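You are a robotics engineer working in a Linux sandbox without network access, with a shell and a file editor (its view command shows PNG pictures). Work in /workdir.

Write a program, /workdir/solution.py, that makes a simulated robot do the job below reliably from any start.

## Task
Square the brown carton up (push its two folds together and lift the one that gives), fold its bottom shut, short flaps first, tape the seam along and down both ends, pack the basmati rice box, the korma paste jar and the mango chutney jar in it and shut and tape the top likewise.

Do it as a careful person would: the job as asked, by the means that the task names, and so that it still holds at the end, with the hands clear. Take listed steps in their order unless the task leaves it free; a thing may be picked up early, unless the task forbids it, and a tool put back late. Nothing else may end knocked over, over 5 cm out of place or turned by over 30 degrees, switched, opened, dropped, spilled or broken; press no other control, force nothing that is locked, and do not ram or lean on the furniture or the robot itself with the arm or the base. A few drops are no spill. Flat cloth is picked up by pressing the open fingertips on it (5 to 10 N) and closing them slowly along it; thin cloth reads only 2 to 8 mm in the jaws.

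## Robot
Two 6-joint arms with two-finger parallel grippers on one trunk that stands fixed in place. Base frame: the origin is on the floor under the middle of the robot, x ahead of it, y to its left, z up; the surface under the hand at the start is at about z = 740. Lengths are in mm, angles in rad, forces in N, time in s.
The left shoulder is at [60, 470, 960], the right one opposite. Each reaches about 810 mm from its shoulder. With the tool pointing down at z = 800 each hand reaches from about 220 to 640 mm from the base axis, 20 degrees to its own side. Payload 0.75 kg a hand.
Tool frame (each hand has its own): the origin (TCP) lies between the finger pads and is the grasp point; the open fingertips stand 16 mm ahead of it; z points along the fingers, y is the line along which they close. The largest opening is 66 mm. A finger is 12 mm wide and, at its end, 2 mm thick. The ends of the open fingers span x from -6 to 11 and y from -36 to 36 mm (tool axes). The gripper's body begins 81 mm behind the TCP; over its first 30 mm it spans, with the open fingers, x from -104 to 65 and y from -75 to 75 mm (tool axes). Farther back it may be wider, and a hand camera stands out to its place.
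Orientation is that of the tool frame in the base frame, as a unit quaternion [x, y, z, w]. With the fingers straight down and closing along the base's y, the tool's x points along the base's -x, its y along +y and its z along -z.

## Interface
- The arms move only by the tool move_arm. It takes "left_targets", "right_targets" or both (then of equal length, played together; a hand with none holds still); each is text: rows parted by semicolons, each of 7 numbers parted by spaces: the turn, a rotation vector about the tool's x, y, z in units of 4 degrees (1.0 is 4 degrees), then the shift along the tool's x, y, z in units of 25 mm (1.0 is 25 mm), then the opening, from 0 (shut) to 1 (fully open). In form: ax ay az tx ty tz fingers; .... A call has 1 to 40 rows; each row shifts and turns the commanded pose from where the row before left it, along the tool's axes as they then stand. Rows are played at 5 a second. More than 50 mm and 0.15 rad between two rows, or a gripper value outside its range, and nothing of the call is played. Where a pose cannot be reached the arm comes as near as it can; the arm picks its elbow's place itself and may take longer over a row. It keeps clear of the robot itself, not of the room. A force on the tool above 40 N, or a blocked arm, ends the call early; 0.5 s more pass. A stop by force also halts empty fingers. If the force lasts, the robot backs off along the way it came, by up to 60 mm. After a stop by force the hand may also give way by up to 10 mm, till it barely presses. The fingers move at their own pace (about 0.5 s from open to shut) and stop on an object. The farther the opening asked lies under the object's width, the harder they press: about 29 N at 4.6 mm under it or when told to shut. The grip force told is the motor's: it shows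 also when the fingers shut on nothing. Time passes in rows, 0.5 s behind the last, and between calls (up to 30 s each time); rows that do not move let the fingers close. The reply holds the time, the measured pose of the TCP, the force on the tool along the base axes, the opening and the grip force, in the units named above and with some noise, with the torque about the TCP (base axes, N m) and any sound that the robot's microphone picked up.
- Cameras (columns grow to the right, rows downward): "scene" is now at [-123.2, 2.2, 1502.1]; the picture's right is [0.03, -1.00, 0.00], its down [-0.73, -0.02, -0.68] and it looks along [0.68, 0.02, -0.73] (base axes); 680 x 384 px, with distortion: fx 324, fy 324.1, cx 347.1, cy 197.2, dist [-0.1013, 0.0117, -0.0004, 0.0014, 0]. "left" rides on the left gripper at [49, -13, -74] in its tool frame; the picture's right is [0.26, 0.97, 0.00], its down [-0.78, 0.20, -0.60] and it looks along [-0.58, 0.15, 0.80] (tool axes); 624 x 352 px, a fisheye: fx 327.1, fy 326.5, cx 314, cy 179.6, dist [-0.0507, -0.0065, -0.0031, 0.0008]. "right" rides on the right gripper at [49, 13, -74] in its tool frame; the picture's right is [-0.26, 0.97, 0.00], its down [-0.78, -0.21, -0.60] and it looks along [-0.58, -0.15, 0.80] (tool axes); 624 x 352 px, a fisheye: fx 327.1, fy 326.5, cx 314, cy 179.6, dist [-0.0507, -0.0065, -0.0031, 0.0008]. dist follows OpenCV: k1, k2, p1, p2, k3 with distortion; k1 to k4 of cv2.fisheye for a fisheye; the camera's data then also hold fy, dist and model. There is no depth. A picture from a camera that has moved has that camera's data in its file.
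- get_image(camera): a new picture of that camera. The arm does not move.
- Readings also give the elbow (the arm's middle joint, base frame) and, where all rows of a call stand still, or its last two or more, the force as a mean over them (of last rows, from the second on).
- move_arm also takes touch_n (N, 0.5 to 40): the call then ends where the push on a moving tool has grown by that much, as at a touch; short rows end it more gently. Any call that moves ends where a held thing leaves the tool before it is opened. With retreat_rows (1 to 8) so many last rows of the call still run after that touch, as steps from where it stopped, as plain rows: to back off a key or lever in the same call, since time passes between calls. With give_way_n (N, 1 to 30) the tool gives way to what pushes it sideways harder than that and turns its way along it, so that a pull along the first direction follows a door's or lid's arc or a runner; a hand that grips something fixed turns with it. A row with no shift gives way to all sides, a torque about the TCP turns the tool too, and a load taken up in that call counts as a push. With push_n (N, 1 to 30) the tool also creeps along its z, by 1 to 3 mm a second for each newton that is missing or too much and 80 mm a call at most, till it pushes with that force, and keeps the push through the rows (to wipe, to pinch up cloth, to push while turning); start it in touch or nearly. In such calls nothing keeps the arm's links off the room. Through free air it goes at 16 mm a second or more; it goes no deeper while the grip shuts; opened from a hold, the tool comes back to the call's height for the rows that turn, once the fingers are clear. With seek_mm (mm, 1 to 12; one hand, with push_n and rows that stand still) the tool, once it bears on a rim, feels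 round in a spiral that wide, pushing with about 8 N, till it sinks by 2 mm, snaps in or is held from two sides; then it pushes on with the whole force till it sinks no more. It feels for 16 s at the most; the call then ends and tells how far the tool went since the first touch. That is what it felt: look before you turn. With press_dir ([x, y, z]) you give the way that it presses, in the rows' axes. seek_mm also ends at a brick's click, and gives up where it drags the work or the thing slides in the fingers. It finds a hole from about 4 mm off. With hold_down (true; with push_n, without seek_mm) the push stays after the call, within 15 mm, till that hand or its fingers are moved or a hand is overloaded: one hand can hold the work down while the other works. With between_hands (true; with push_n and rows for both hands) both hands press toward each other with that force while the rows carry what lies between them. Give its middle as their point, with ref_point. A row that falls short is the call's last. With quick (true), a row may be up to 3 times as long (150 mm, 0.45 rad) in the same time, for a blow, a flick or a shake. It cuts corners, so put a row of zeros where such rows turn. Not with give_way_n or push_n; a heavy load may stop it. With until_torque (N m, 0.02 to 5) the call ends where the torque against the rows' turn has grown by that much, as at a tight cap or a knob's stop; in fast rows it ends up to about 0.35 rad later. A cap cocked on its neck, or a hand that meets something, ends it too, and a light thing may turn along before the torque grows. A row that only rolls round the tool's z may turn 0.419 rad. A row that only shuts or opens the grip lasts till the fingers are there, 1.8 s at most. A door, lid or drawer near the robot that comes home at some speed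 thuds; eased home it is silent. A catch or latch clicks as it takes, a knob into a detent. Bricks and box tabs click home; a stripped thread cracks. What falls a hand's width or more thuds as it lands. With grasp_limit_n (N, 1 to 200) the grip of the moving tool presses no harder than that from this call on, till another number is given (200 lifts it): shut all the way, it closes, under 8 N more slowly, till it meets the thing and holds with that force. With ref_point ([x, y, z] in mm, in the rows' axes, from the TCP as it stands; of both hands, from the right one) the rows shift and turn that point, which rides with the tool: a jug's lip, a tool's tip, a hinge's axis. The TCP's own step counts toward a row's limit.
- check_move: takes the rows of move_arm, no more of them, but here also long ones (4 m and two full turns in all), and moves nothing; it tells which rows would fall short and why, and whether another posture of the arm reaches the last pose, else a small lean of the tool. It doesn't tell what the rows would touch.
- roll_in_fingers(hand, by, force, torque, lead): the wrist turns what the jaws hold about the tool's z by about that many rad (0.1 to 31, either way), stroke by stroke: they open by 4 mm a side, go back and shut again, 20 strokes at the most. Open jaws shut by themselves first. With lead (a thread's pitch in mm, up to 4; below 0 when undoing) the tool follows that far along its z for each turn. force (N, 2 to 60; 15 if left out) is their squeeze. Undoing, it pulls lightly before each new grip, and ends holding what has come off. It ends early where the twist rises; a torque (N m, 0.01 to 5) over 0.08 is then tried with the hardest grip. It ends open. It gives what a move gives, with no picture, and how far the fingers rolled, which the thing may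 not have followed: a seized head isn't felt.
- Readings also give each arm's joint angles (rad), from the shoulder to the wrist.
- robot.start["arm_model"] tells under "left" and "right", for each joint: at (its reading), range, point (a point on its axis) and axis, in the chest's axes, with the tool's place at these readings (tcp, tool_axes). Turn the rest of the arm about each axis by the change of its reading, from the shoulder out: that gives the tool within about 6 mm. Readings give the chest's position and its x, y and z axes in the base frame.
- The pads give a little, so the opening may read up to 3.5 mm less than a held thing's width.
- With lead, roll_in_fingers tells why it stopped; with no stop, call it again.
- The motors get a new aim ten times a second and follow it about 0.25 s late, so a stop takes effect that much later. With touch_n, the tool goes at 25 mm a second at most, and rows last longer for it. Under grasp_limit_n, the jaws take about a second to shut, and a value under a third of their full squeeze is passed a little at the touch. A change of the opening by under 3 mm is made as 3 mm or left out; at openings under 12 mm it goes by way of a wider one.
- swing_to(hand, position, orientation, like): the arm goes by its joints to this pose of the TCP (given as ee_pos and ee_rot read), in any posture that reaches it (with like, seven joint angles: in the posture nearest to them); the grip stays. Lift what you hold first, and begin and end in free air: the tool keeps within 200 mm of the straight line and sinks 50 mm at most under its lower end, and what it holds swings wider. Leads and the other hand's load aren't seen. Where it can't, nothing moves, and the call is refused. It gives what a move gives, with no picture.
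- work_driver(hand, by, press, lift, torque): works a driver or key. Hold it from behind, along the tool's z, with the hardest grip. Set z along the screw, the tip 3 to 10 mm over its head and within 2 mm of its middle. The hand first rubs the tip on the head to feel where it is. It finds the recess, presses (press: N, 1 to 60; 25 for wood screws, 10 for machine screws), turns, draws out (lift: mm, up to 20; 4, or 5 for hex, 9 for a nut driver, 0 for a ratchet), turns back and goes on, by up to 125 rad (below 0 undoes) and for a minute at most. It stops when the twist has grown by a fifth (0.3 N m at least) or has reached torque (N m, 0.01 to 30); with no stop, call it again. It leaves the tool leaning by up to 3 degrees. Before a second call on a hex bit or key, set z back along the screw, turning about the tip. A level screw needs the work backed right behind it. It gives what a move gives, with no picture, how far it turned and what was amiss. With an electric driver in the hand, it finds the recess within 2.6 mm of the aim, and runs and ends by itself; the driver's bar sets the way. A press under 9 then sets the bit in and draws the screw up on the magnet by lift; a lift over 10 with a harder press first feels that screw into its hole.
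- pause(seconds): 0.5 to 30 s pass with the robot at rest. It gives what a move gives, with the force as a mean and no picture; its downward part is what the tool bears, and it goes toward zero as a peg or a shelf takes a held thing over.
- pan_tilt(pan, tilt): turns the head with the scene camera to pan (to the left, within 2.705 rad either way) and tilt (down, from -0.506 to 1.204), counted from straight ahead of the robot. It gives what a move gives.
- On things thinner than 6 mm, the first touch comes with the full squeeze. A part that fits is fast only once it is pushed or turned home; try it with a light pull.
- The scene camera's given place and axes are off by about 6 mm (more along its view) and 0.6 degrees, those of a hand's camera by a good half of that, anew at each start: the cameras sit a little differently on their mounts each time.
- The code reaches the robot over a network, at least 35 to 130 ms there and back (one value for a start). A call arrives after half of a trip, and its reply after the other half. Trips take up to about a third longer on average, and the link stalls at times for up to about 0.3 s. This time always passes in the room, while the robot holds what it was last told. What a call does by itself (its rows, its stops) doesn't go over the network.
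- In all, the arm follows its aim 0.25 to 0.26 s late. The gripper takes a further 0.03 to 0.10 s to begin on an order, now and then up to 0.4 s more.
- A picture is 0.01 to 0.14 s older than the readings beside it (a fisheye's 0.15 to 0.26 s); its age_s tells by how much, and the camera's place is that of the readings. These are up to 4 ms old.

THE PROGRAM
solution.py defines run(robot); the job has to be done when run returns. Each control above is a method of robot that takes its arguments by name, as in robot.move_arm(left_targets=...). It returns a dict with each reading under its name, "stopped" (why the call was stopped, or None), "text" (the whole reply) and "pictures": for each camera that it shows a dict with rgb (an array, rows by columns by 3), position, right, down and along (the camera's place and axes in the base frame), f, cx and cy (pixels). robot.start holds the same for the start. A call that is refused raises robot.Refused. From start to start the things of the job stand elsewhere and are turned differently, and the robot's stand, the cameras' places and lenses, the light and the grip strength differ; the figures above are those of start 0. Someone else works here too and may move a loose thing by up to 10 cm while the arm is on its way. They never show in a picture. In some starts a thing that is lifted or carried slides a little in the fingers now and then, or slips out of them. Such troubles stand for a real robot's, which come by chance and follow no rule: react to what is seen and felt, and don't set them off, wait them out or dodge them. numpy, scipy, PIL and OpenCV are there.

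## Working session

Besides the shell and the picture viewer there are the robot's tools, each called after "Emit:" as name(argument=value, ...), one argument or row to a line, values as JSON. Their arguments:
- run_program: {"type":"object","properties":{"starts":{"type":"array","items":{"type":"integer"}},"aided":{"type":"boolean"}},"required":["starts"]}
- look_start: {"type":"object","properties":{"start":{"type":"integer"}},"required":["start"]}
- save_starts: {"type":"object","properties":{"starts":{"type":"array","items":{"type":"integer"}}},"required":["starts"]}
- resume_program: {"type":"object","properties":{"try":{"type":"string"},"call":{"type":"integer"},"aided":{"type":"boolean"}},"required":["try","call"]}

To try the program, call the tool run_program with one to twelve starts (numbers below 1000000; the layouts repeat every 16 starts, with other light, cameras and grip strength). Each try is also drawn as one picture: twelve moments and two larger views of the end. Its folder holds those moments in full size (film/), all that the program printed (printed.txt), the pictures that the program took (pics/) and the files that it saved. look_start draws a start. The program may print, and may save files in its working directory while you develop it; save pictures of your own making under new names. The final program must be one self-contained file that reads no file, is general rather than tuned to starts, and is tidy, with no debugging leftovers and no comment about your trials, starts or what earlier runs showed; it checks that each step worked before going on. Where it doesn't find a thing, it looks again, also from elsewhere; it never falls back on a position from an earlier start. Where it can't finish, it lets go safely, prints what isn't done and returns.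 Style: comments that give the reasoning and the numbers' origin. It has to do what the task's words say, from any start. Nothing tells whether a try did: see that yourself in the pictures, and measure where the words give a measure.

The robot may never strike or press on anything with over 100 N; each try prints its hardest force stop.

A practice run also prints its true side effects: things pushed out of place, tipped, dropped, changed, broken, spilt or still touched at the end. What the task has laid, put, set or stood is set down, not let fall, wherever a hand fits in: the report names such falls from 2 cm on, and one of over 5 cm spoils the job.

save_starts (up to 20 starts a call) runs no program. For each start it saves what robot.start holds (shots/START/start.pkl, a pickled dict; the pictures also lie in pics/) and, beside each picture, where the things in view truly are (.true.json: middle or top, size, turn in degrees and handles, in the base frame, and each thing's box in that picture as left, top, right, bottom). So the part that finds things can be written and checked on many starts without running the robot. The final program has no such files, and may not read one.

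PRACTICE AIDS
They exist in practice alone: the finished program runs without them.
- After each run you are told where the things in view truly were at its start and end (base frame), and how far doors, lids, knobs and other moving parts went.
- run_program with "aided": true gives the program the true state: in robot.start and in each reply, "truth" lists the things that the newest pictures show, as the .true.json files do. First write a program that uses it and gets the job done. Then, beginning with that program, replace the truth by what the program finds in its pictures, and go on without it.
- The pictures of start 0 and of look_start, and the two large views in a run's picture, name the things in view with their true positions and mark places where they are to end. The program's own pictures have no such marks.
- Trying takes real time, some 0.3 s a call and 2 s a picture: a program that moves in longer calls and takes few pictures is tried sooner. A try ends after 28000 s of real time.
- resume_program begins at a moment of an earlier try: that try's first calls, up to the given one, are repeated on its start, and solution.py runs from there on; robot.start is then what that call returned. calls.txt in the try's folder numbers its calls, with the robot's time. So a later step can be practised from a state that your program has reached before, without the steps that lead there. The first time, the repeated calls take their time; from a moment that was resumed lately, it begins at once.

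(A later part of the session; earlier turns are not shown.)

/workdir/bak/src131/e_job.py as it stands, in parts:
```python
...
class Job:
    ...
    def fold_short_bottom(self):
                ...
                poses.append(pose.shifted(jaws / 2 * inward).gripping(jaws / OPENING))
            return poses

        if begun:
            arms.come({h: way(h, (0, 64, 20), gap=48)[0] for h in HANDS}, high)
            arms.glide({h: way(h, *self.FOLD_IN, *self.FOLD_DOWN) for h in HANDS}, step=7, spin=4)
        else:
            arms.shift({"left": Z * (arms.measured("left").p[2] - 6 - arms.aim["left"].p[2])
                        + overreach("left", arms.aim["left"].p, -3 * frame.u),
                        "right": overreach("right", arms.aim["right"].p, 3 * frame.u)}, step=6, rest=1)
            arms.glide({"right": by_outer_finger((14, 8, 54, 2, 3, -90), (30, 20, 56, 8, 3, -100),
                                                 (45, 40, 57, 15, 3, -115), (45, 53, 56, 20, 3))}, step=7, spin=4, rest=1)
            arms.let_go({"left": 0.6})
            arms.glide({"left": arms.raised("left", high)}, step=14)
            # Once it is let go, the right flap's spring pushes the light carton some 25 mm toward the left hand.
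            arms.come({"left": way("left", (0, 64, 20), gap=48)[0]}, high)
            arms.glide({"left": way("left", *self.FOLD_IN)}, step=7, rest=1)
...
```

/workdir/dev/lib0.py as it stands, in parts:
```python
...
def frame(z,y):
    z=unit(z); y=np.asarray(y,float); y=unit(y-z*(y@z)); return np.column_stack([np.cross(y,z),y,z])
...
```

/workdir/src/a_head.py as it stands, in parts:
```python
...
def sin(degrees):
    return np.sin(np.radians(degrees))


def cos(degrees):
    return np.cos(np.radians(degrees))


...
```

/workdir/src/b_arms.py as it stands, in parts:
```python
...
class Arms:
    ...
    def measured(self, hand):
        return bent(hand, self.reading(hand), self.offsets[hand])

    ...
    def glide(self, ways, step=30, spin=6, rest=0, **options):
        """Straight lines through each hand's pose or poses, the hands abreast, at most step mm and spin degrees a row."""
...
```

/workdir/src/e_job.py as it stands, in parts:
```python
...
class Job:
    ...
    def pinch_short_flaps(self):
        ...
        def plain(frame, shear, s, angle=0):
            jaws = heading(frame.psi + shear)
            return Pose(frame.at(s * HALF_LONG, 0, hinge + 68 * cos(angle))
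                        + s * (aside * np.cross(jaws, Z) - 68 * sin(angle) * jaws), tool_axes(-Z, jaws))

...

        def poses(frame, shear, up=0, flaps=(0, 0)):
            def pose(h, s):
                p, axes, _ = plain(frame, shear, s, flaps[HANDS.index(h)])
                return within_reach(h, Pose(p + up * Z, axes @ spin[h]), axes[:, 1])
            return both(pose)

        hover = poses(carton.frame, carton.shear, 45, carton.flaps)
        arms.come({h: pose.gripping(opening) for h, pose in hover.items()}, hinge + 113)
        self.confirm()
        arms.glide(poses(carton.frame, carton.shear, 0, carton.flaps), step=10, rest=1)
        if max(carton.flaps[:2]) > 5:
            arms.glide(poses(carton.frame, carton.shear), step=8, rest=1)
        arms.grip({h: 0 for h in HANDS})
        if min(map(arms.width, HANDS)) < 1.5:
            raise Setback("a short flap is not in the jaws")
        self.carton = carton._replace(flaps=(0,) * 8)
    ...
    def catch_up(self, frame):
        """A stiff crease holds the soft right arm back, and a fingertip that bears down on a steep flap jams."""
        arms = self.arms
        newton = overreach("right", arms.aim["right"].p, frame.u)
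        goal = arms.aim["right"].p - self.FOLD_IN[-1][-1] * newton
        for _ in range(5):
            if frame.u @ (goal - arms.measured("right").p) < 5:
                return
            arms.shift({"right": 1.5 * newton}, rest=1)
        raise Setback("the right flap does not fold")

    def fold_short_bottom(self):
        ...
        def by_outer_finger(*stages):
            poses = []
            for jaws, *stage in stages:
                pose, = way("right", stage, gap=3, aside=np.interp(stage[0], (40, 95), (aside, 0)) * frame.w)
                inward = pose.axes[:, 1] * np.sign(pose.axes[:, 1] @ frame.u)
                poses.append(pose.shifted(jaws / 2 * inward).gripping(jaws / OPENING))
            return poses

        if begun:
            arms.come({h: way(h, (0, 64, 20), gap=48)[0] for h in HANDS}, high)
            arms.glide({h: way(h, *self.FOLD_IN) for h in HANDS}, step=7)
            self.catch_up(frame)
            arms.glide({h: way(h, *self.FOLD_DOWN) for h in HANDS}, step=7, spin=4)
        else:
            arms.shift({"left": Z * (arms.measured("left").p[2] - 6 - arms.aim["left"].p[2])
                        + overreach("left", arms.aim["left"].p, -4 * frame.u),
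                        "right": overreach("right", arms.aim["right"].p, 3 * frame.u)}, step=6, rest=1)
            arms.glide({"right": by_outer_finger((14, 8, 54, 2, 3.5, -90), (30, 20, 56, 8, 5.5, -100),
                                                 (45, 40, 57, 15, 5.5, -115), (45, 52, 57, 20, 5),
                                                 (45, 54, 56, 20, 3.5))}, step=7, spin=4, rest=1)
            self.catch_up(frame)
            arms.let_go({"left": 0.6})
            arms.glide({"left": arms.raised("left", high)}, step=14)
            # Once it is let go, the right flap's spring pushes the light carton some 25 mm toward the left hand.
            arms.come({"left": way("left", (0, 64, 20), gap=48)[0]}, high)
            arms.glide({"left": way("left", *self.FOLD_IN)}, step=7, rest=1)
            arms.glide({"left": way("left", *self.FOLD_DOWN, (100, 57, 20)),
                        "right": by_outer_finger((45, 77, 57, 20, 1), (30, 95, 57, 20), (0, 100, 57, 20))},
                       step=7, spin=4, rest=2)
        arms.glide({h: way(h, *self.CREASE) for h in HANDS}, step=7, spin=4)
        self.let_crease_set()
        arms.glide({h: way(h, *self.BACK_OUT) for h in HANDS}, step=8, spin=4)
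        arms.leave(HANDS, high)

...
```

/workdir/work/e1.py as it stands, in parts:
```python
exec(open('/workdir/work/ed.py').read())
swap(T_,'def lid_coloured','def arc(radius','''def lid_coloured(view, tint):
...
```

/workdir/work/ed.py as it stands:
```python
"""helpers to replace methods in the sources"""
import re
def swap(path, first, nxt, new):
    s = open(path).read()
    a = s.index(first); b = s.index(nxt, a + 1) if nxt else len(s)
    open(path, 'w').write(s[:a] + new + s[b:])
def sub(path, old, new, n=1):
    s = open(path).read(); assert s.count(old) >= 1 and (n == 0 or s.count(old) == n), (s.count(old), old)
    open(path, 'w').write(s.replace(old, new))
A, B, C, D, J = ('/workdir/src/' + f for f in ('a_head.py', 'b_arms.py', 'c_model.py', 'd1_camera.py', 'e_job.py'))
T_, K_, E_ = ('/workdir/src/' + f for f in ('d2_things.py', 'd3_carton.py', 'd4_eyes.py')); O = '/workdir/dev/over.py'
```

```bash
cd /workdir && W=200 ./sl 43 9 10 134 | head -50
```

```text
== 9 fold_short_bottom @183 t=340 real 11
 [185] l [252 172 1021] e[-2 4 -5] F[-4 7 -2] w66.0 | r [325 -155 1019] e[-3 -2 -7] F[-5 -6 -3] w65.6 | (358,14) 23 bbf=-2 fbf=-9 lbf=35 lw=76 rbf=18
 [186] l [313 77 1011] e[-1 2 -5] F[-2 5 1] w66.0 | r [398 -70 1015] e[-1 -1 -8] F[-10 -13 -4] w65.6 | (358,14) 23 bbf=-2 fbf=-9 lbf=35 lw=76 rbf=18
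 [187] carton_by_hands 0.8s: bottom up [353.8 11.3] psi 25.7 sh 74 flaps [32 16 0 0 0 0 0 0] | err [-0.6 -5.3] 2.3 true sh 76 [35 18 -9 -2 0 -1 1 -1] tilt 0
 [188] l [314 76 968] e[0 1 -3] F[1 -1 4] w66.0 | r [398 -70 975] e[-1 0 -3] F[0 2 4] w65.6 | (358,14) 23 bbf=-2 fbf=-9 lbf=35 lw=76 rbf=18
 [189] l [307 111 967] e[-1 0 -14] F[7 -12 1] w66.0 | r [402 -88 962] e[0 0 -19] F[13 15 2] w65.6 | (357,16) 23 bbf=-2 fbf=-9 lbf=30 lw=76 rbf=18
 [190] l [307 111 968] e[-1 0 -13] F[6 -11 0] w2.7 | r [401 -87 962] e[-1 1 -19] F[6 7 -1] w2.7 | (357,14) 22 fbf=-9 lbf=4 lw=78 rbf=3
 [191] l [336 51 974] e[-16 -9 -7] F[-8 4 -2] w3.4 | r [350 -157 968] e[-2 3 -13] F[6 8 -2] w4.1 | (346,-50) 1 fbf=-9 lw=135
 [192] l [303 45 968] e[1 -1 -13] F[9 -15 4] w2.4 | r [401 -142 974] e[-7 4 -7] F[-9 -6 -2] w2.7 | (357,-46) 24 t3 fbf=-9 ftf=2 lbf=5 lw=122 rbf=-4
 [193] l [266 12 972] e[1 4 -9] F[-5 12 -5] w2.4 | r [448 -109 971] e[-3 0 -10] F[-13 -11 -4] w2.7 | (361,-44) 52 t1 fbf=-9 lbf=2 lw=96
 [194] carton_by_hands 0.6s: bottom up [365.1 -43.5] psi 51.6 sh 93 flaps [0 0 0 0 0 0 0 0] | err [-3.1 2.9] -0.9 true sh 96 [2 -1 -9 -2 0 -1 1 -1] tilt 1
 [195] l [253 -5 972] e[1 4 -9] F[-6 12 -4] w2.4 | r [449 -106 972] e[-1 -1 -9] F[-4 -3 1] w2.7 | (355,-50) 59 t1 fbf=-9 lbf=2 lw=93
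 [196] carton_by_hands 0.6s: bottom up [358.1 -50.6] psi 58.0 sh 90 flaps [0 0 0 0 0 0 0 0] | err [-2.9 1.5] -1.0 true sh 93 [2 -1 -9 -2 0 -1 1 -1] tilt 1
 [197] l [254 -8 967] e[-6 -2 1] F[1 -8 14] w2.7 | r [450 -105 972] e[8 -10 -9] F[-2 -5 -1] w2.7 | (356,-53) 60 t2 fbf=-9 ftf=4 lbf=6 lw=91
 [198] r [428 -75 969] e[22 -19 0] F[8 -4 8] w48.3 | (351,-51) 61 t1 bbf=-2 btf=-4 fbf=-9 ftf=2 lbf=7 lw=83 rbf=37
 [199] r [429 -75 967] e[27 -23 -2] F[16 2 11] w48.3 | (351,-51) 61 t1 bbf=-3 btf=-4 fbf=-9 ftf=2 lbf=6 lw=82 rbf=37
 [200] r [430 -75 965] e[33 -27 -4] F[20 4 13] w48.3 | (351,-52) 61 bbf=-4 btf=-4 fbf=-9 ftf=2 lbf=5 lw=82 rbf=38
 [201] r [430 -75 965] e[38 -30 -4] F[20 3 12] w48.3 | (351,-52) 61 bbf=-4 btf=-4 fbf=-9 ftf=2 lbf=5 lw=81 rbf=38
 [202] r [430 -75 965] e[42 -34 -4] F[22 2 12] w48.6 | (351,-51) 61 bbf=-4 btf=-4 fbf=-9 ftf=2 lbf=5 lw=81 rbf=38
 [203] r [430 -74 965] e[47 -37 -4] F[20 -2 11] w48.6 | (351,-51) 61 bbf=-4 btf=-4 fbf=-9 ftf=2 lbf=5 lw=81 rbf=38
fold_short_bottom: the right flap does not fold
!! [203] the right flap does not fold :: catch_up:1637 < fold_short_bottom:1677
 [205] l [241 -10 961] e[-9 0 -6] F[-1 -4 8] w24.5 | (323,-30) 61 bbf=-7 fbf=-9 lbf=36 lw=78 rbf=39
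 >>[206] stopped in row 4 (left hand): the held thing left the tool; the commanded pose is now the measured one
 [206] l [246 -9 983] e[-4 0 -57] F[-1 4 -2] w21.1 | (322,-29) 61 bbf=-7 fbf=-9 lbf=30 lw=78 rbf=39
 [207] r [402 -49 1026] e[19 -12 -14] F[7 7 -1] w44.9 | (320,-25) 63 fbf=-9 lbf=30 lw=80 rbf=20
 [208] l [302 470 1057] e[56 479 74] F[8 0 3] w20.7 | 
 [209] r [301 -469 1057] e[-82 -432 17] F[8 1 4] w44.9 | 
-- @209
 carton score 589.75
 [210] carton 9.8s: bottom up [341.4 -18.6] psi 58.2 sh 80 flaps [20 20 0 0 0 0 0 0] | err [0.6 -1.6] 0.1 true sh 81 [21 20 -9 -2 0 -1 1 0] tilt 0
== 10 fold_short_bottom @209 t=394 real 67
 [211] l [218 129 1020] e[-1 5 -6] F[-3 6 -2] w66.0 | r [343 -146 1019] e[-2 -2 -7] F[-5 -6 -2] w66.0 | (343,-18) 58 fbf=-9 lbf=21 lw=81 rbf=20
 [212] l [265 25 1014] e[0 2 -8] F[-5 11 -3] w66.0 | r [417 -62 1014] e[-1 -2 -8] F[-11 -13 -6] w66.0 | (343,-18) 58 fbf=-9 lbf=21 lw=81 rbf=20
 [213] carton_by_hands 1.0s: bottom up [342. -18.6] psi 58.2 sh 80 flaps [20 20 0 0 0 0 0 0] | err [-0.1 -1.2] 0.2 true sh 81 [21 20 -9 -2 0 -1 1 0] tilt 0
 [214] l [266 24 973] e[1 1 -3] F[1 -2 2] w66.0 | r [417 -63 970] e[-1 -2 -7] F[-5 -6 -1] w66.0 | (343,-18) 58 fbf=-9 lbf=21 lw=81 rbf=20
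 [215] l [250 40 965] e[2 1 -16] F[5 -15 1] w66.0 | r [433 -79 972] e[-2 -2 -9] F[-11 -12 -5] w66.0 | (343,-18) 58 fbf=-9 lbf=21 lw=81 rbf=20
 [216] l [250 40 966] e[2 1 -15] F[6 -15 2] w2.4 | r [432 -77 972] e[-3 -1 -9] F[-12 -13 0] w2.7 | (342,-17) 58 fbf=-9 lbf=2 lw=81 rbf=2
 [217] l [343 55 973] e[-9 -5 -8] F[-2 -2 2] w3.1 | r [355 -162 972] e[3 -2 -9] F[9 10 3] w3.1 | (348,-51) 4 t2 fbf=-9 lw=135 rbf=4
 [218] l [303 47 966] e[2 0 -15] F[8 -14 3] w2.4 | r [404 -147 974] e[-4 -1 -7] F[-9 -8 -4] w2.7 | (355,-49) 28 fbf=-9 ftf=2 lbf=3 lw=117
 [219] l [267 12 973] e[2 3 -8] F[-5 12 -4] w2.7 | r [449 -110 972] e[-2 -1 -9] F[-12 -12 -2] w2.7 | (357,-46) 57 t2 fbf=-9 lw=91 rbf=2
 [220] carton_by_hands 0.6s: bottom up [357.4 -46.9] psi 55.3 sh 91 flaps [0 0 0 0 0 0 0 0] | err [-0.3 -0.6] -1.6 true sh 91 [0 2 -9 -2 0 -1 -1 -1] tilt 2
 [221] l [263 4 973] e[0 3 -8] F[-5 13 -4] w2.4 | r [451 -108 972] e[-4 -1 -9] F[-11 -10 -3] w2.7 | (357,-50) 60 t2 fbf=-9 rbf=2
 [222] carton_by_hands 0.6s: bottom up [356.8 -49.4] psi 58.5 sh 87 flaps [0 0 0 0 0 0 0 0] | err [0. 0.1] -1.2 true sh 90 [0 2 -9 -2 0 -1 -1 -1] tilt 2
 [223] l [263 3 972] e[-1 2 -9] F[-6 14 -4] w2.4 | r [453 -109 972] e[-3 0 -9] F[-10 -9 -4] w2.7 | (358,-50) 60 t2 fbf=-9 lw=93 rbf=2
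 [224] carton_by_hands 0.7s: bottom up [356.7 -49.4] psi 59.1 sh 89 flaps [0 0 0 0 0 0 0 0] | err [1.4 -0.2] -1.0 true sh 93 [0 2 -9 -2 0 -1 -1 -1] tilt 2
 [225] l [266 1 966] e[-7 -2 0] F[3 -8 14] w2.7 | r [454 -109 972] e[6 -9 -9] F[-8 -11 -4] w2.7 | (361,-52) 60 fbf=-9 lbf=3 lw=92 rbf=2
 [226] r [413 -65 963] e[9 -9 -6] F[-3 -7 2] w45.2 | (357,-51) 61 t2 btf=-2 fbf=-9 lbf=9 lw=91 rbf=64
 [227] l [263 2 958] e[1 2 -8] F[2 -5 4] w39.4 | (344,-44) 60 fbf=-9 lbf=12 lw=88 rbf=55
 [228] l [264 0 1013] e[2 0 -24] F[0 -1 -5] w39.4 | (344,-44) 60 fbf=-9 lbf=12 lw=88 rbf=55
```

```bash
cd /workdir && python3 - <<'E'
exec(open('/workdir/work/ed.py').read())
sub(J,'''            arms.glide({"right": by_outer_finger((14, 8, 54, 2, 3.5, -90), (30, 20, 56, 8, 5.5, -100),
                                                 (45, 40, 57, 15, 5.5, -115), (45, 52, 57, 20, 5),
                                                 (45, 54, 56, 20, 3.5))}, step=7, spin=4, rest=1)
''','''            # The jaws turn late, or the flap's edge would wedge itself against the inner finger.
            arms.glide({"right": by_outer_finger((14, 8, 56, 2, 3, -90), (32, 20, 58, 8, 4.5, -90),
                                                 (50, 40, 58, 15, 4.5, -95), (50, 55, 57, 20, 3.5, -105))},
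                       step=7, spin=4, rest=1)
''')
sub(J,"by_outer_finger((45, 77, 57, 20, 1), (30","by_outer_finger((48, 77, 57, 20, 1, -122), (30")
sub(J,"hinge + 68 * cos(angle)","hinge + 70 * cos(angle)"); sub(J,"- 68 * sin(angle) * jaws","- 70 * sin(angle) * jaws"); sub(J,"hinge + 113)","hinge + 115)")
E
./bld from=131_start43@183 stop=fold_long_bottom
```

```text
(no output)
```

Emit:
resume_program(
  try="131_start43",
  call=183,
  aided=true,
)

```text
start 43: the program ran to its end; ended at 447 s after 31 calls; force stops 0; side effects: none; picture: runs/135_start43/film.png
truly, at the start (base frame, mm): brown carton middle [362.0, -162.0, 742.0], turned -69.0 degrees; basmati rice box middle [507.0, 96.0, 773.0], turned 36.0 degrees; brown carton inside top [320.0, -178.0, 818.0], turned -69.0 degrees; korma paste jar middle [386.0, 29.0, 773.0], turned -58.0 degrees; mango chutney jar middle [531.0, 242.0, 773.0], turned -148.0 degrees; lid middle [386.0, 29.0, 802.0], turned -58.0 degrees; lid middle [531.0, 242.0, 802.0], turned -148.0 degrees; gold star middle [445.0, 295.0, 777.0], turned -90.0 degrees; brown carton left bottom flap middle [270.0, -159.0, 748.0], turned to 0.0 degrees (shut 90.0, open 0.0); brown carton left wall middle [349.0, -129.0, 748.0], turned to 2.0 degrees (shut 90.0, open 0.0); brown carton front bottom flap middle [279.0, -194.0, 742.0], turned to 0.0 degrees (shut 90.0, open 0.0); wooden bead middle [380.0, 356.0, 752.0], turned 90.0 degrees; brown carton left top flap middle [429.0, -99.0, 748.0], turned to 0.0 degrees (shut 90.0, open 0.0); red candle middle [532.0, 323.0, 773.0], turned 90.0 degrees; wooden bead middle [442.0, 387.0, 752.0], turned 90.0 degrees; brown carton front top flap middle [445.0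, -130.0, 742.0], turned to 0.0 degrees (shut 90.0, open 0.0)
truly, at the end (base frame, mm): brown carton middle [312.0, -116.0, 866.0], turned -29.0 degrees; basmati rice box middle [295.0, 241.0, 773.0], turned -90.0 degrees; brown carton inside top [350.0, -49.0, 911.0], turned -29.0 degrees; korma paste jar middle [372.0, 232.0, 773.0], turned -44.0 degrees; mango chutney jar middle [531.0, 242.0, 773.0], turned -148.0 degrees; wooden bead middle [380.0, 480.0, 752.0], turned 90.0 degrees; wooden bead middle [380.0, 418.0, 752.0], turned 90.0 degrees; wooden bead middle [380.0, 356.0, 752.0], turned 90.0 degrees; wooden bead middle [442.0, 449.0, 752.0], turned 90.0 degrees; wooden bead middle [442.0, 387.0, 752.0], turned 90.0 degrees; lid middle [372.0, 232.0, 802.0], turned -44.0 degrees; red tape gun middle [486.0, -541.0, 769.0], turned -6.0 degrees; brown carton front bottom flap middle [309.0, -121.0, 955.0], turned to -9.1 degrees (shut 90.0, open 0.0); red candle middle [532.0, 458.0, 773.0], turned 90.0 degrees; gold star middle [445.0, 295.0, 777.0], turned -90.0 degrees; white candle middle [532.0, 413.0, 773.0], turned 90.0 degrees
truly, parts that move: brown carton left bottom flap turns from 90 (shut) to 0 (open) degrees: 0 at the start, 0 to 159.6 on the way, 97.3 at the end; brown carton left wall turns from 90 (shut) to 0 (open) degrees: 2 at the start, 2 to 135 on the way, 89.9 at the end; brown carton front bottom flap turns from 90 (shut) to 0 (open) degrees: 0 at the start, -9.2 to 0 on the way, -9.1 at the end; brown carton left top flap turns from 90 (shut) to 0 (open) degrees: 0 at the start, -0.3 to 0 on the way, -0.3 at the end; brown carton front top flap turns from 90 (shut) to 0 (open) degrees: 0 at the start, -3.5 to 3.9 on the way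, 1.4 at the end; brown carton right bottom flap turns from 90 (shut) to 0 (open) degrees: 17.6 at the start, -3.9 to 151.5 on the way, 91.1 at the end; brown carton right wall turns from 90 (shut) to 0 (open) degrees: 76 at the start, 76 to 135 on the way, 89.9 at the end; brown carton back bottom flap turns from 90 (shut) to 0 (open) degrees: -1.9 at the start, -1.9 to -1.4 on the way, -1.4 at the end
```

```bash
cd /workdir && W=200 ./sl 43 9 10 135 | tail -n +9 | head -30
```

```text
 [192] l [304 46 970] e[2 -1 -13] F[10 -15 3] w2.4 | r [401 -142 976] e[-8 4 -7] F[-9 -6 -2] w2.7 | (358,-45) 24 t3 fbf=-9 ftf=3 lbf=4 lw=123 rbf=-4
 [193] l [266 12 975] e[1 4 -8] F[-6 12 -4] w2.4 | r [448 -109 974] e[-3 0 -9] F[-13 -11 -5] w2.7 | (361,-44) 52 t1 fbf=-9 lbf=2 lw=96
 [194] carton_by_hands 0.6s: bottom up [365.1 -44.1] psi 51.0 sh 94 flaps [0 0 0 0 0 0 0 0] | err [-3.8 2.2] -1.3 true sh 96 [2 -1 -9 -2 0 -1 1 0] tilt 1
 [195] l [252 -6 974] e[1 3 -9] F[-5 15 -5] w2.4 | r [449 -105 974] e[-2 -3 -9] F[-11 -11 -4] w2.7 | (354,-50) 59 t1 fbf=-9 lbf=2 lw=93
 [196] carton_by_hands 0.7s: bottom up [358.1 -50.6] psi 58.2 sh 90 flaps [0 0 0 0 0 0 0 0] | err [-3.3 1.8] -0.8 true sh 93 [2 -1 -9 -2 0 -1 1 0] tilt 1
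 [197] l [253 -9 969] e[-7 -2 1] F[1 -8 14] w2.7 | r [449 -104 974] e[6 -10 -9] F[-10 -12 -4] w2.7 | (355,-53) 60 t3 fbf=-9 ftf=4 lbf=6 lw=91
 [198] r [413 -75 967] e[19 -17 -5] F[-5 -12 0] w50.7 | (352,-52) 59 t4 fbf=-9 ftf=4 lbf=11 lw=91 rbf=56
 [199] r [413 -75 966] e[24 -20 -5] F[9 -1 7] w51.0 | (352,-52) 60 t4 fbf=-9 ftf=4 lbf=11 lw=91 rbf=57
 [200] r [412 -73 962] e[27 -22 -9] F[15 5 7] w51.0 | (352,-52) 60 t4 fbf=-9 ftf=4 lbf=11 lw=91 rbf=66
 [201] r [402 -65 961] e[22 -18 -11] F[12 4 4] w50.3 | (352,-51) 60 t4 fbf=-9 ftf=4 lbf=11 lw=91 rbf=74
 [202] l [251 -8 961] e[0 1 -7] F[0 -2 3] w39.4 | (331,-37) 61 fbf=-9 lbf=17 lw=88 rbf=61
 [203] l [252 -8 1014] e[1 1 -23] F[0 -3 -5] w39.4 | (331,-37) 61 fbf=-9 lbf=17 lw=88 rbf=61
 [204] l [182 139 1029] e[0 1 -8] F[2 -9 3] | (331,-37) 61 fbf=-9 lbf=17 lw=88 rbf=61
 [205] l [217 37 989] e[-2 1 -3] F[0 -1 4] | (331,-37) 61 fbf=-9 lbf=17 lw=88 rbf=61
 [206] l [296 -10 960] e[-10 2 -8] F[-7 10 0] | (333,-40) 60 fbf=-9 lbf=66 lw=87 rbf=61
 [207] l [312 -19 924] e[3 1 0] F[2 -3 6] | r [399 -76 907] e[-9 5 -14] F[9 12 2] | (335,-40) 60 fbf=-9 ftf=2 lw=89 rbf=121
 [208] l [287 18 868] e[29 11 -15] F[21 -21 -4] | r [415 -74 888] e[-43 41 6] F[-21 -2 12] | (344,-29) 59 t2 btf=8 fbf=-9 ftf=-4 lbf=160 lw=93 rbf=152
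 [210] l [299 -11 933] e[0 3 -23] F[3 -5 -5] | r [416 -88 945] e[-1 -1 -11] F[-11 -10 -3] | (350,-49) 61 fbf=-9 lbf=97
 [211] l [251 84 1025] e[1 0 -12] F[5 -10 2] | r [343 -167 1025] e[1 1 -12] F[9 8 3] | (350,-49) 61 fbf=-9 lbf=97
 [212] l [302 470 1056] e[52 385 19] F[7 0 2] | 
 [213] r [303 -469 1056] e[-39 -301 19] F[7 0 3] | 
-- @213
 carton score 837.56
 [214] carton 1.4s: bottom up [345. -51.9] psi 60.9 sh 90 flaps [96 88 0 0 0 0 0 0] | err [2.7 -4.6] 0.0 true sh 90 [97 91 -9 -1 0 -1 1 1] tilt 0
== enough @ 214
```

```bash
cd /workdir && python3 - <<'E'
exec(open('/workdir/work/ed.py').read())
sub(J,'arms.aim["left"].p, -4 * frame.u)','arms.aim["left"].p, -3 * frame.u)')
sub(J,'''            if frame.u @ (goal - arms.measured("right").p) < 5:
''','''            # This far behind its goal, the fingertip has the flap at 45 degrees.
            if frame.u @ (goal - arms.measured("right").p) < 14:
''')
E
cp -r src bak/src136; ./bld patience=4
```

```text
(no output)
```

Emit:
run_program(
  starts=[43,44,50,53,57,58,61,62,63,64,67,68],
  aided=true,
)

```text
start 43: the program ran to its end; ended at 1092 s after 502 calls; force stops 0; side effects: none; picture: runs/136_start43/film.png
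truly, at the start (base frame, mm): brown carton middle [362.0, -162.0, 742.0], turned -69.0 degrees; basmati rice box middle [507.0, 96.0, 773.0], turned 36.0 degrees; brown carton inside top [320.0, -178.0, 818.0], turned -69.0 degrees; korma paste jar middle [386.0, 29.0, 773.0], turned -58.0 degrees; mango chutney jar middle [531.0, 242.0, 773.0], turned -148.0 degrees; lid middle [386.0, 29.0, 802.0], turned -58.0 degrees; lid middle [531.0, 242.0, 802.0], turned -148.0 degrees; gold star middle [445.0, 295.0, 777.0], turned -90.0 degrees; brown carton left bottom flap middle [270.0, -159.0, 748.0], turned to 0.0 degrees (shut 90.0, open 0.0); brown carton left wall middle [349.0, -129.0, 748.0], turned to 2.0 degrees (shut 90.0, open 0.0); brown carton front bottom flap middle [279.0, -194.0, 742.0], turned to 0.0 degrees (shut 90.0, open 0.0); wooden bead middle [380.0, 356.0, 752.0], turned 90.0 degrees; brown carton left top flap middle [429.0, -99.0, 748.0], turned to 0.0 degrees (shut 90.0, open 0.0); red candle middle [532.0, 323.0, 773.0], turned 90.0 degrees; wooden bead middle [442.0, 387.0, 752.0], turned 90.0 degrees; brown carton front top flap middle [445.0, -130.0, 742.0], turned to 0.0 degrees (shut 90.0, open 0.0)
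truly, at the end (base frame, mm): brown carton middle [393.0, 19.0, 792.0], turned -30.0 degrees; wooden bead middle [380.0, 480.0, 752.0], turned 90.0 degrees; wooden bead middle [380.0, 418.0, 752.0], turned 90.0 degrees; wooden bead middle [380.0, 356.0, 752.0], turned 90.0 degrees; wooden bead middle [442.0, 449.0, 752.0], turned 90.0 degrees; wooden bead middle [442.0, 387.0, 752.0], turned 90.0 degrees; red tape gun middle [499.0, -542.0, 769.0], turned -6.0 degrees; gold star middle [445.0, 295.0, 777.0], turned -90.0 degrees; red candle middle [532.0, 458.0, 773.0], turned 90.0 degrees; white candle middle [532.0, 413.0, 773.0], turned 90.0 degrees; white candle middle [532.0, 368.0, 773.0], turned 90.0 degrees; red tree stand middle [485.0, 660.0, 855.0], turned -90.0 degrees; red candle middle [532.0, 323.0, 773.0], turned 90.0 degrees; red candle middle [577.0, 458.0, 773.0], turned 90.0 degrees; red candle middle [577.0, 413.0, 773.0], turned 90.0 degrees; candle holder middle [555.0, 390.0, 748.0], turned -90.0 degrees
truly, parts that move: brown carton left bottom flap turns from 90 (shut) to 0 (open) degrees: 0 at the start, 0 to 149.5 on the way, 89.7 at the end; brown carton left wall turns from 90 (shut) to 0 (open) degrees: 2 at the start, 2 to 135 on the way, 87.7 at the end; brown carton front bottom flap turns from 90 (shut) to 0 (open) degrees: 0 at the start, -6.6 to 90.3 on the way, 90 at the end; brown carton left top flap turns from 90 (shut) to 0 (open) degrees: 0 at the start, -71.9 to 109.3 on the way, 90 at the end; brown carton front top flap turns from 90 (shut) to 0 (open) degrees: 0 at the start, -73.8 to 90.3 on the way, 90.3 at the end; brown carton back bottom flap turns from 90 (shut) to 0 (open) degrees: 0 at the start, -3.3 to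 90.3 on the way, 90 at the end; brown carton back wall turns from 90 (shut) to 0 (open) degrees: 178 at the start, 45 to 178 on the way, 92.3 at the end; brown carton back top flap turns from 90 (shut) to 0 (open) degrees: 0 at the start, -79.8 to 90.4 on the way, 90.2 at the end

start 44: the program ran to its end; ended at 1051 s after 484 calls; force stops 0; side effects: none; picture: runs/136_start44/film.png
truly, at the start (base frame, mm): brown carton middle [445.0, -205.0, 742.0], turned -90.0 degrees; basmati rice box middle [308.0, 101.0, 773.0], turned 82.0 degrees; brown carton inside top [400.0, -205.0, 818.0], turned -90.0 degrees; korma paste jar middle [505.0, 160.0, 773.0], turned 33.0 degrees; mango chutney jar middle [455.0, 0.0, 773.0], turned -84.0 degrees; brown carton left bottom flap middle [360.0, -170.0, 748.0], turned to 0.0 degrees (shut 90.0, open 0.0); brown carton front bottom flap middle [356.0, -205.0, 742.0], turned to 0.0 degrees (shut 90.0, open 0.0); brown carton left wall middle [445.0, -170.0, 748.0], turned to 2.0 degrees (shut 90.0, open 0.0); brown carton back bottom flap middle [356.0, -355.0, 751.0], turned to 0.0 degrees (shut 90.0, open 0.0); lid middle [455.0, 0.0, 802.0], turned -84.0 degrees; brown carton back wall middle [445.0, -355.0, 751.0], turned to 178.0 degrees (shut 90.0, open 0.0); brown carton left top flap middle [530.0, -170.0, 748.0], turned to 0.0 degrees (shut 90.0, open 0.0); brown carton front top flap middle [534.0, -205.0, 742.0], turned to 0.0 degrees (shut 90.0, open 0.0); lid middle [505.0, 160.0, 802.0], turned 33.0 degrees; brown carton back top flap middle [534.0, -355.0, 751.0], turned to 0.0 degrees (shut 90.0, open 0.0); gold star middle [445.0, 245.0, 777.0], turned -90.0 degrees
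truly, at the end (base frame, mm): brown carton middle [392.0, 12.0, 792.0], turned -31.0 degrees; wooden bead middle [380.0, 430.0, 752.0], turned 90.0 degrees; wooden bead middle [380.0, 368.0, 752.0], turned 90.0 degrees; wooden bead middle [442.0, 399.0, 752.0], turned 90.0 degrees; wooden bead middle [380.0, 306.0, 752.0], turned 90.0 degrees; wooden bead middle [442.0, 337.0, 752.0], turned 90.0 degrees; red candle middle [532.0, 408.0, 773.0], turned 90.0 degrees; red tape gun middle [464.0, -630.0, 769.0], turned 15.0 degrees; red tree stand middle [485.0, 610.0, 855.0], turned -90.0 degrees; white candle middle [532.0, 363.0, 773.0], turned 90.0 degrees; gold star middle [445.0, 245.0, 777.0], turned -90.0 degrees; white candle middle [532.0, 318.0, 773.0], turned 90.0 degrees; red candle middle [577.0, 408.0, 773.0], turned 90.0 degrees; red candle middle [577.0, 363.0, 773.0], turned 90.0 degrees; red candle middle [532.0, 273.0, 773.0], turned 90.0 degrees; candle holder middle [555.0, 340.0, 748.0], turned -90.0 degrees
truly, parts that move: brown carton left bottom flap turns from 90 (shut) to 0 (open) degrees: 0 at the start, 0 to 149.6 on the way, 89.7 at the end; brown carton front bottom flap turns from 90 (shut) to 0 (open) degrees: 0 at the start, -2.7 to 90.3 on the way, 90 at the end; brown carton left wall turns from 90 (shut) to 0 (open) degrees: 2 at the start, 2 to 135 on the way, 87.4 at the end; brown carton back bottom flap turns from 90 (shut) to 0 (open) degrees: 0 at the start, -2.7 to 90.3 on the way, 90 at the end; brown carton back wall turns from 90 (shut) to 0 (open) degrees: 178 at the start, 45 to 178 on the way, 92.6 at the end; brown carton left top flap turns from 90 (shut) to 0 (open) degrees: 0 at the start, -75 to 110.9 on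 the way, 90 at the end; brown carton front top flap turns from 90 (shut) to 0 (open) degrees: 0 at the start, -73.3 to 90.3 on the way, 90.3 at the end; brown carton back top flap turns from 90 (shut) to 0 (open) degrees: 0 at the start, -76 to 90.4 on the way, 90.2 at the end

start 50: the program ran to its end; ended at 1038 s after 479 calls; force stops 0; side effects: none; picture: runs/136_start50/film.png
truly, at the start (base frame, mm): brown carton middle [401.0, -248.0, 742.0], turned -102.0 degrees; basmati rice box middle [400.0, 42.0, 773.0], turned 103.0 degrees; brown carton inside top [357.0, -239.0, 818.0], turned -102.0 degrees; korma paste jar middle [312.0, 194.0, 773.0], turned 125.0 degrees; mango chutney jar middle [545.0, 93.0, 773.0], turned -130.0 degrees; lid middle [312.0, 194.0, 802.0], turned 125.0 degrees; brown carton left bottom flap middle [325.0, -196.0, 748.0], turned to 0.0 degrees (shut 90.0, open 0.0); brown carton left wall middle [408.0, -214.0, 748.0], turned to 2.0 degrees (shut 90.0, open 0.0); brown carton front bottom flap middle [314.0, -229.0, 742.0], turned to 0.0 degrees (shut 90.0, open 0.0); brown carton left top flap middle [491.0, -232.0, 748.0], turned to 0.0 degrees (shut 90.0, open 0.0); brown carton front top flap middle [487.0, -267.0, 742.0], turned to 0.0 degrees (shut 90.0, open 0.0); brown carton back bottom flap middle [282.0, -376.0, 751.0], turned to 0.0 degrees (shut 90.0, open 0.0); brown carton back wall middle [369.0, -395.0, 751.0], turned to 178.0 degrees (shut 90.0, open 0.0); lid middle [545.0, 93.0, 802.0], turned -130.0 degrees; gold star middle [395.0, 245.0, 777.0], turned -90.0 degrees; carton leaflet middle [660.0, -252.0, 873.0], turned -96.0 degrees
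truly, at the end (base frame, mm): brown carton middle [396.0, 11.0, 792.0], turned -32.0 degrees; wooden bead middle [330.0, 430.0, 752.0], turned 90.0 degrees; wooden bead middle [330.0, 368.0, 752.0], turned 90.0 degrees; wooden bead middle [392.0, 399.0, 752.0], turned 90.0 degrees; red candle middle [482.0, 408.0, 773.0], turned 90.0 degrees; wooden bead middle [392.0, 337.0, 752.0], turned 90.0 degrees; wooden bead middle [330.0, 306.0, 752.0], turned 90.0 degrees; white candle middle [482.0, 363.0, 773.0], turned 90.0 degrees; red tree stand middle [435.0, 610.0, 855.0], turned -90.0 degrees; red candle middle [527.0, 408.0, 773.0], turned 90.0 degrees; red tape gun middle [462.0, -616.0, 769.0], turned 11.0 degrees; white candle middle [482.0, 318.0, 773.0], turned 90.0 degrees; gold star middle [395.0, 244.0, 777.0], turned -89.0 degrees; red candle middle [527.0, 363.0, 773.0], turned 90.0 degrees; red candle middle [482.0, 273.0, 773.0], turned 90.0 degrees; candle holder middle [505.0, 340.0, 748.0], turned -90.0 degrees
truly, parts that move: brown carton left bottom flap turns from 90 (shut) to 0 (open) degrees: 0 at the start, -1 to 149.7 on the way, 89.8 at the end; brown carton left wall turns from 90 (shut) to 0 (open) degrees: 2 at the start, 2 to 135 on the way, 87.4 at the end; brown carton front bottom flap turns from 90 (shut) to 0 (open) degrees: 0 at the start, -5.9 to 90.5 on the way, 90 at the end; brown carton left top flap turns from 90 (shut) to 0 (open) degrees: 0 at the start, -74.7 to 109.5 on the way, 90 at the end; brown carton front top flap turns from 90 (shut) to 0 (open) degrees: 0 at the start, -74.8 to 90.3 on the way, 90.3 at the end; brown carton back bottom flap turns from 90 (shut) to 0 (open) degrees: 0 at the start, -3 to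 90.5 on the way, 90 at the end; brown carton back wall turns from 90 (shut) to 0 (open) degrees: 178 at the start, 45 to 178 on the way, 92.6 at the end; brown carton back top flap turns from 90 (shut) to 0 (open) degrees: 0 at the start, -76.8 to 90.4 on the way, 90.2 at the end

start 53: the program ran to its end; ended at 1283 s after 589 calls; force stops 0; side effects: none; picture: runs/136_start53/film.png
truly, at the start (base frame, mm): basmati rice box middle [664.0, 201.0, 773.0], turned -175.0 degrees; brown carton inside top [435.0, -70.0, 818.0], turned -108.0 degrees; korma paste jar middle [382.0, 108.0, 773.0], turned -79.0 degrees; mango chutney jar middle [548.0, 132.0, 773.0], turned 138.0 degrees; lid middle [382.0, 108.0, 802.0], turned -79.0 degrees; brown carton front bottom flap middle [393.0, -57.0, 742.0], turned to 0.0 degrees (shut 90.0, open 0.0); brown carton left bottom flap middle [407.0, -24.0, 748.0], turned to 0.0 degrees (shut 90.0, open 0.0); brown carton back bottom flap middle [347.0, -200.0, 751.0], turned to 0.0 degrees (shut 90.0, open 0.0); brown carton left wall middle [488.0, -50.0, 748.0], turned to 2.0 degrees (shut 90.0, open 0.0); brown carton back wall middle [432.0, -226.0, 751.0], turned to 178.0 degrees (shut 90.0, open 0.0); lid middle [548.0, 132.0, 802.0], turned 138.0 degrees; brown carton left top flap middle [569.0, -76.0, 748.0], turned to 0.0 degrees (shut 90.0, open 0.0); brown carton front top flap middle [562.0, -110.0, 742.0], turned to 0.0 degrees (shut 90.0, open 0.0); brown carton back top flap middle [517.0, -253.0, 751.0], turned to 0.0 degrees (shut 90.0, open 0.0); gold star middle [495.0, 345.0, 777.0], turned -90.0 degrees; wooden bead middle [430.0, 406.0, 752.0], turned 90.0 degrees
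truly, at the end (base frame, mm): brown carton middle [391.0, 5.0, 792.0], turned -33.0 degrees; wooden bead middle [430.0, 468.0, 752.0], turned 90.0 degrees; wooden bead middle [430.0, 406.0, 752.0], turned 90.0 degrees; wooden bead middle [430.0, 530.0, 752.0], turned 90.0 degrees; wooden bead middle [492.0, 437.0, 752.0], turned 90.0 degrees; wooden bead middle [492.0, 499.0, 752.0], turned 90.0 degrees; gold star middle [495.0, 345.0, 777.0], turned -90.0 degrees; red tape gun middle [504.0, -502.0, 769.0], turned 21.0 degrees; white candle middle [582.0, 463.0, 773.0], turned 90.0 degrees; red candle middle [582.0, 508.0, 773.0], turned 90.0 degrees; white candle middle [582.0, 418.0, 773.0], turned 90.0 degrees; red candle middle [582.0, 373.0, 773.0], turned 90.0 degrees; red candle middle [627.0, 463.0, 773.0], turned 90.0 degrees; candle holder middle [605.0, 440.0, 748.0], turned -90.0 degrees; red candle middle [627.0, 508.0, 773.0], turned 90.0 degrees; white candle middle [627.0, 418.0, 773.0], turned 90.0 degrees
truly, parts that move: brown carton front bottom flap turns from 90 (shut) to 0 (open) degrees: 0 at the start, -4.2 to 90.5 on the way, 90 at the end; brown carton left bottom flap turns from 90 (shut) to 0 (open) degrees: 0 at the start, 0 to 149.5 on the way, 89.8 at the end; brown carton back bottom flap turns from 90 (shut) to 0 (open) degrees: 0 at the start, -2.6 to 90.5 on the way, 90 at the end; brown carton left wall turns from 90 (shut) to 0 (open) degrees: 2 at the start, 2 to 135 on the way, 87.4 at the end; brown carton back wall turns from 90 (shut) to 0 (open) degrees: 178 at the start, 45 to 178 on the way, 92.6 at the end; brown carton left top flap turns from 90 (shut) to 0 (open) degrees: 0 at the start, -73.7 to 112.2 on the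 way, 90 at the end; brown carton front top flap turns from 90 (shut) to 0 (open) degrees: 0 at the start, -73.7 to 90.3 on the way, 90.3 at the end; brown carton back top flap turns from 90 (shut) to 0 (open) degrees: 0 at the start, -77.8 to 90.4 on the way, 90.2 at the end

start 57: the program ran to its end; ended at 1466 s after 668 calls; force stops 0; side effects: none; picture: runs/136_start57/film.png
truly, at the start (base frame, mm): basmati rice box middle [588.0, 188.0, 773.0], turned -128.0 degrees; brown carton inside top [424.0, -82.0, 818.0], turned -109.0 degrees; korma paste jar middle [471.0, 199.0, 773.0], turned 116.0 degrees; mango chutney jar middle [387.0, 139.0, 773.0], turned -82.0 degrees; lid middle [387.0, 139.0, 802.0], turned -82.0 degrees; lid middle [471.0, 199.0, 802.0], turned 116.0 degrees; brown carton back bottom flap middle [333.0, -209.0, 751.0], turned to 0.0 degrees (shut 90.0, open 0.0); brown carton front bottom flap middle [382.0, -67.0, 742.0], turned to 0.0 degrees (shut 90.0, open 0.0); brown carton left bottom flap middle [398.0, -35.0, 748.0], turned to 0.0 degrees (shut 90.0, open 0.0); brown carton back wall middle [417.0, -238.0, 751.0], turned to 178.0 degrees (shut 90.0, open 0.0); brown carton left wall middle [478.0, -63.0, 748.0], turned to 2.0 degrees (shut 90.0, open 0.0); gold star middle [445.0, 395.0, 777.0], turned -90.0 degrees; wooden bead middle [380.0, 456.0, 752.0], turned 90.0 degrees; brown carton back top flap middle [501.0, -267.0, 751.0], turned to 0.0 degrees (shut 90.0, open 0.0); brown carton left top flap middle [558.0, -91.0, 748.0], turned to 0.0 degrees (shut 90.0, open 0.0); brown carton front top flap middle [550.0, -126.0, 742.0], turned to 0.0 degrees (shut 90.0, open 0.0)
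truly, at the end (base frame, mm): brown carton middle [393.0, 14.0, 792.0], turned -31.0 degrees; wooden bead middle [380.0, 456.0, 752.0], turned 90.0 degrees; wooden bead middle [380.0, 518.0, 752.0], turned 90.0 degrees; gold star middle [445.0, 395.0, 777.0], turned -90.0 degrees; wooden bead middle [380.0, 580.0, 752.0], turned 90.0 degrees; red tape gun middle [456.0, -451.0, 769.0], turned 15.0 degrees; wooden bead middle [442.0, 487.0, 752.0], turned 90.0 degrees; wooden bead middle [442.0, 549.0, 752.0], turned 90.0 degrees; white candle middle [532.0, 468.0, 773.0], turned 90.0 degrees; white candle middle [532.0, 513.0, 773.0], turned 90.0 degrees; red candle middle [532.0, 423.0, 773.0], turned 90.0 degrees; red candle middle [532.0, 558.0, 773.0], turned 90.0 degrees; white candle middle [577.0, 468.0, 773.0], turned 90.0 degrees; red candle middle [577.0, 513.0, 773.0], turned 90.0 degrees; white candle middle [577.0, 423.0, 773.0], turned 90.0 degrees; candle holder middle [555.0, 490.0, 748.0], turned -90.0 degrees
truly, parts that move: brown carton back bottom flap turns from 90 (shut) to 0 (open) degrees: 0 at the start, -4.2 to 90.3 on the way, 90 at the end; brown carton front bottom flap turns from 90 (shut) to 0 (open) degrees: 0 at the start, -3.1 to 90.3 on the way, 90 at the end; brown carton left bottom flap turns from 90 (shut) to 0 (open) degrees: 0 at the start, -0.1 to 149.8 on the way, 89.8 at the end; brown carton back wall turns from 90 (shut) to 0 (open) degrees: 178 at the start, 45 to 178 on the way, 92.6 at the end; brown carton left wall turns from 90 (shut) to 0 (open) degrees: 2 at the start, 2 to 135 on the way, 87.4 at the end; brown carton back top flap turns from 90 (shut) to 0 (open) degrees: 0 at the start, -81 to 90.4 on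 the way, 90.2 at the end; brown carton left top flap turns from 90 (shut) to 0 (open) degrees: 0 at the start, -72.3 to 108.3 on the way, 90 at the end; brown carton front top flap turns from 90 (shut) to 0 (open) degrees: 0 at the start, -67.2 to 90.3 on the way, 90.3 at the end

start 58: the program ran to its end; ended at 1947 s after 885 calls; force stops 0; side effects: none; picture: runs/136_start58/film.png
truly, at the start (base frame, mm): brown carton middle [445.0, -55.0, 742.0], turned -90.0 degrees; basmati rice box middle [572.0, 280.0, 773.0], turned 40.0 degrees; brown carton inside top [400.0, -55.0, 818.0], turned -90.0 degrees; korma paste jar middle [610.0, 165.0, 773.0], turned 123.0 degrees; mango chutney jar middle [447.0, 241.0, 773.0], turned -113.0 degrees; lid middle [447.0, 241.0, 802.0], turned -113.0 degrees; brown carton front bottom flap middle [356.0, -55.0, 742.0], turned to 0.0 degrees (shut 90.0, open 0.0); brown carton left bottom flap middle [360.0, -20.0, 748.0], turned to 0.0 degrees (shut 90.0, open 0.0); gold star middle [445.0, 395.0, 777.0], turned -90.0 degrees; brown carton back bottom flap middle [356.0, -205.0, 751.0], turned to 0.0 degrees (shut 90.0, open 0.0); brown carton left wall middle [445.0, -20.0, 748.0], turned to 2.0 degrees (shut 90.0, open 0.0); brown carton back wall middle [445.0, -205.0, 751.0], turned to 178.0 degrees (shut 90.0, open 0.0); red candle middle [532.0, 423.0, 773.0], turned 90.0 degrees; wooden bead middle [380.0, 456.0, 752.0], turned 90.0 degrees; white candle middle [532.0, 468.0, 773.0], turned 90.0 degrees; wooden bead middle [442.0, 487.0, 752.0], turned 90.0 degrees
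truly, at the end (base frame, mm): brown carton middle [398.0, 7.0, 792.0], turned -31.0 degrees; wooden bead middle [380.0, 456.0, 752.0], turned 90.0 degrees; wooden bead middle [380.0, 518.0, 752.0], turned 90.0 degrees; gold star middle [445.0, 395.0, 777.0], turned -90.0 degrees; wooden bead middle [380.0, 580.0, 752.0], turned 90.0 degrees; wooden bead middle [442.0, 487.0, 752.0], turned 90.0 degrees; red tape gun middle [459.0, -467.0, 769.0], turned 11.0 degrees; wooden bead middle [442.0, 549.0, 752.0], turned 90.0 degrees; white candle middle [532.0, 468.0, 773.0], turned 90.0 degrees; white candle middle [532.0, 513.0, 773.0], turned 90.0 degrees; red candle middle [532.0, 423.0, 773.0], turned 90.0 degrees; red candle middle [532.0, 558.0, 773.0], turned 90.0 degrees; white candle middle [577.0, 468.0, 773.0], turned 90.0 degrees; red candle middle [577.0, 513.0, 773.0], turned 90.0 degrees; white candle middle [577.0, 423.0, 773.0], turned 90.0 degrees; candle holder middle [555.0, 490.0, 748.0], turned -90.0 degrees
truly, parts that move: brown carton front bottom flap turns from 90 (shut) to 0 (open) degrees: 0 at the start, -4.7 to 90.4 on the way, 90 at the end; brown carton left bottom flap turns from 90 (shut) to 0 (open) degrees: 0 at the start, 0 to 149.2 on the way, 89.8 at the end; brown carton back bottom flap turns from 90 (shut) to 0 (open) degrees: 0 at the start, -3.1 to 90.4 on the way, 90 at the end; brown carton left wall turns from 90 (shut) to 0 (open) degrees: 2 at the start, 2 to 135 on the way, 87.9 at the end; brown carton back wall turns from 90 (shut) to 0 (open) degrees: 178 at the start, 45 to 178 on the way, 92.1 at the end; brown carton left top flap turns from 90 (shut) to 0 (open) degrees: 0 at the start, -75.5 to 109.9 on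 the way, 90 at the end; brown carton front top flap turns from 90 (shut) to 0 (open) degrees: 0 at the start, -75.1 to 90.3 on the way, 90.3 at the end; brown carton back top flap turns from 90 (shut) to 0 (open) degrees: 0 at the start, -76.4 to 90.4 on the way, 90.2 at the end

start 61: the program ran to its end; ended at 1001 s after 449 calls; force stops 0; side effects: none; picture: runs/136_start61/film.png
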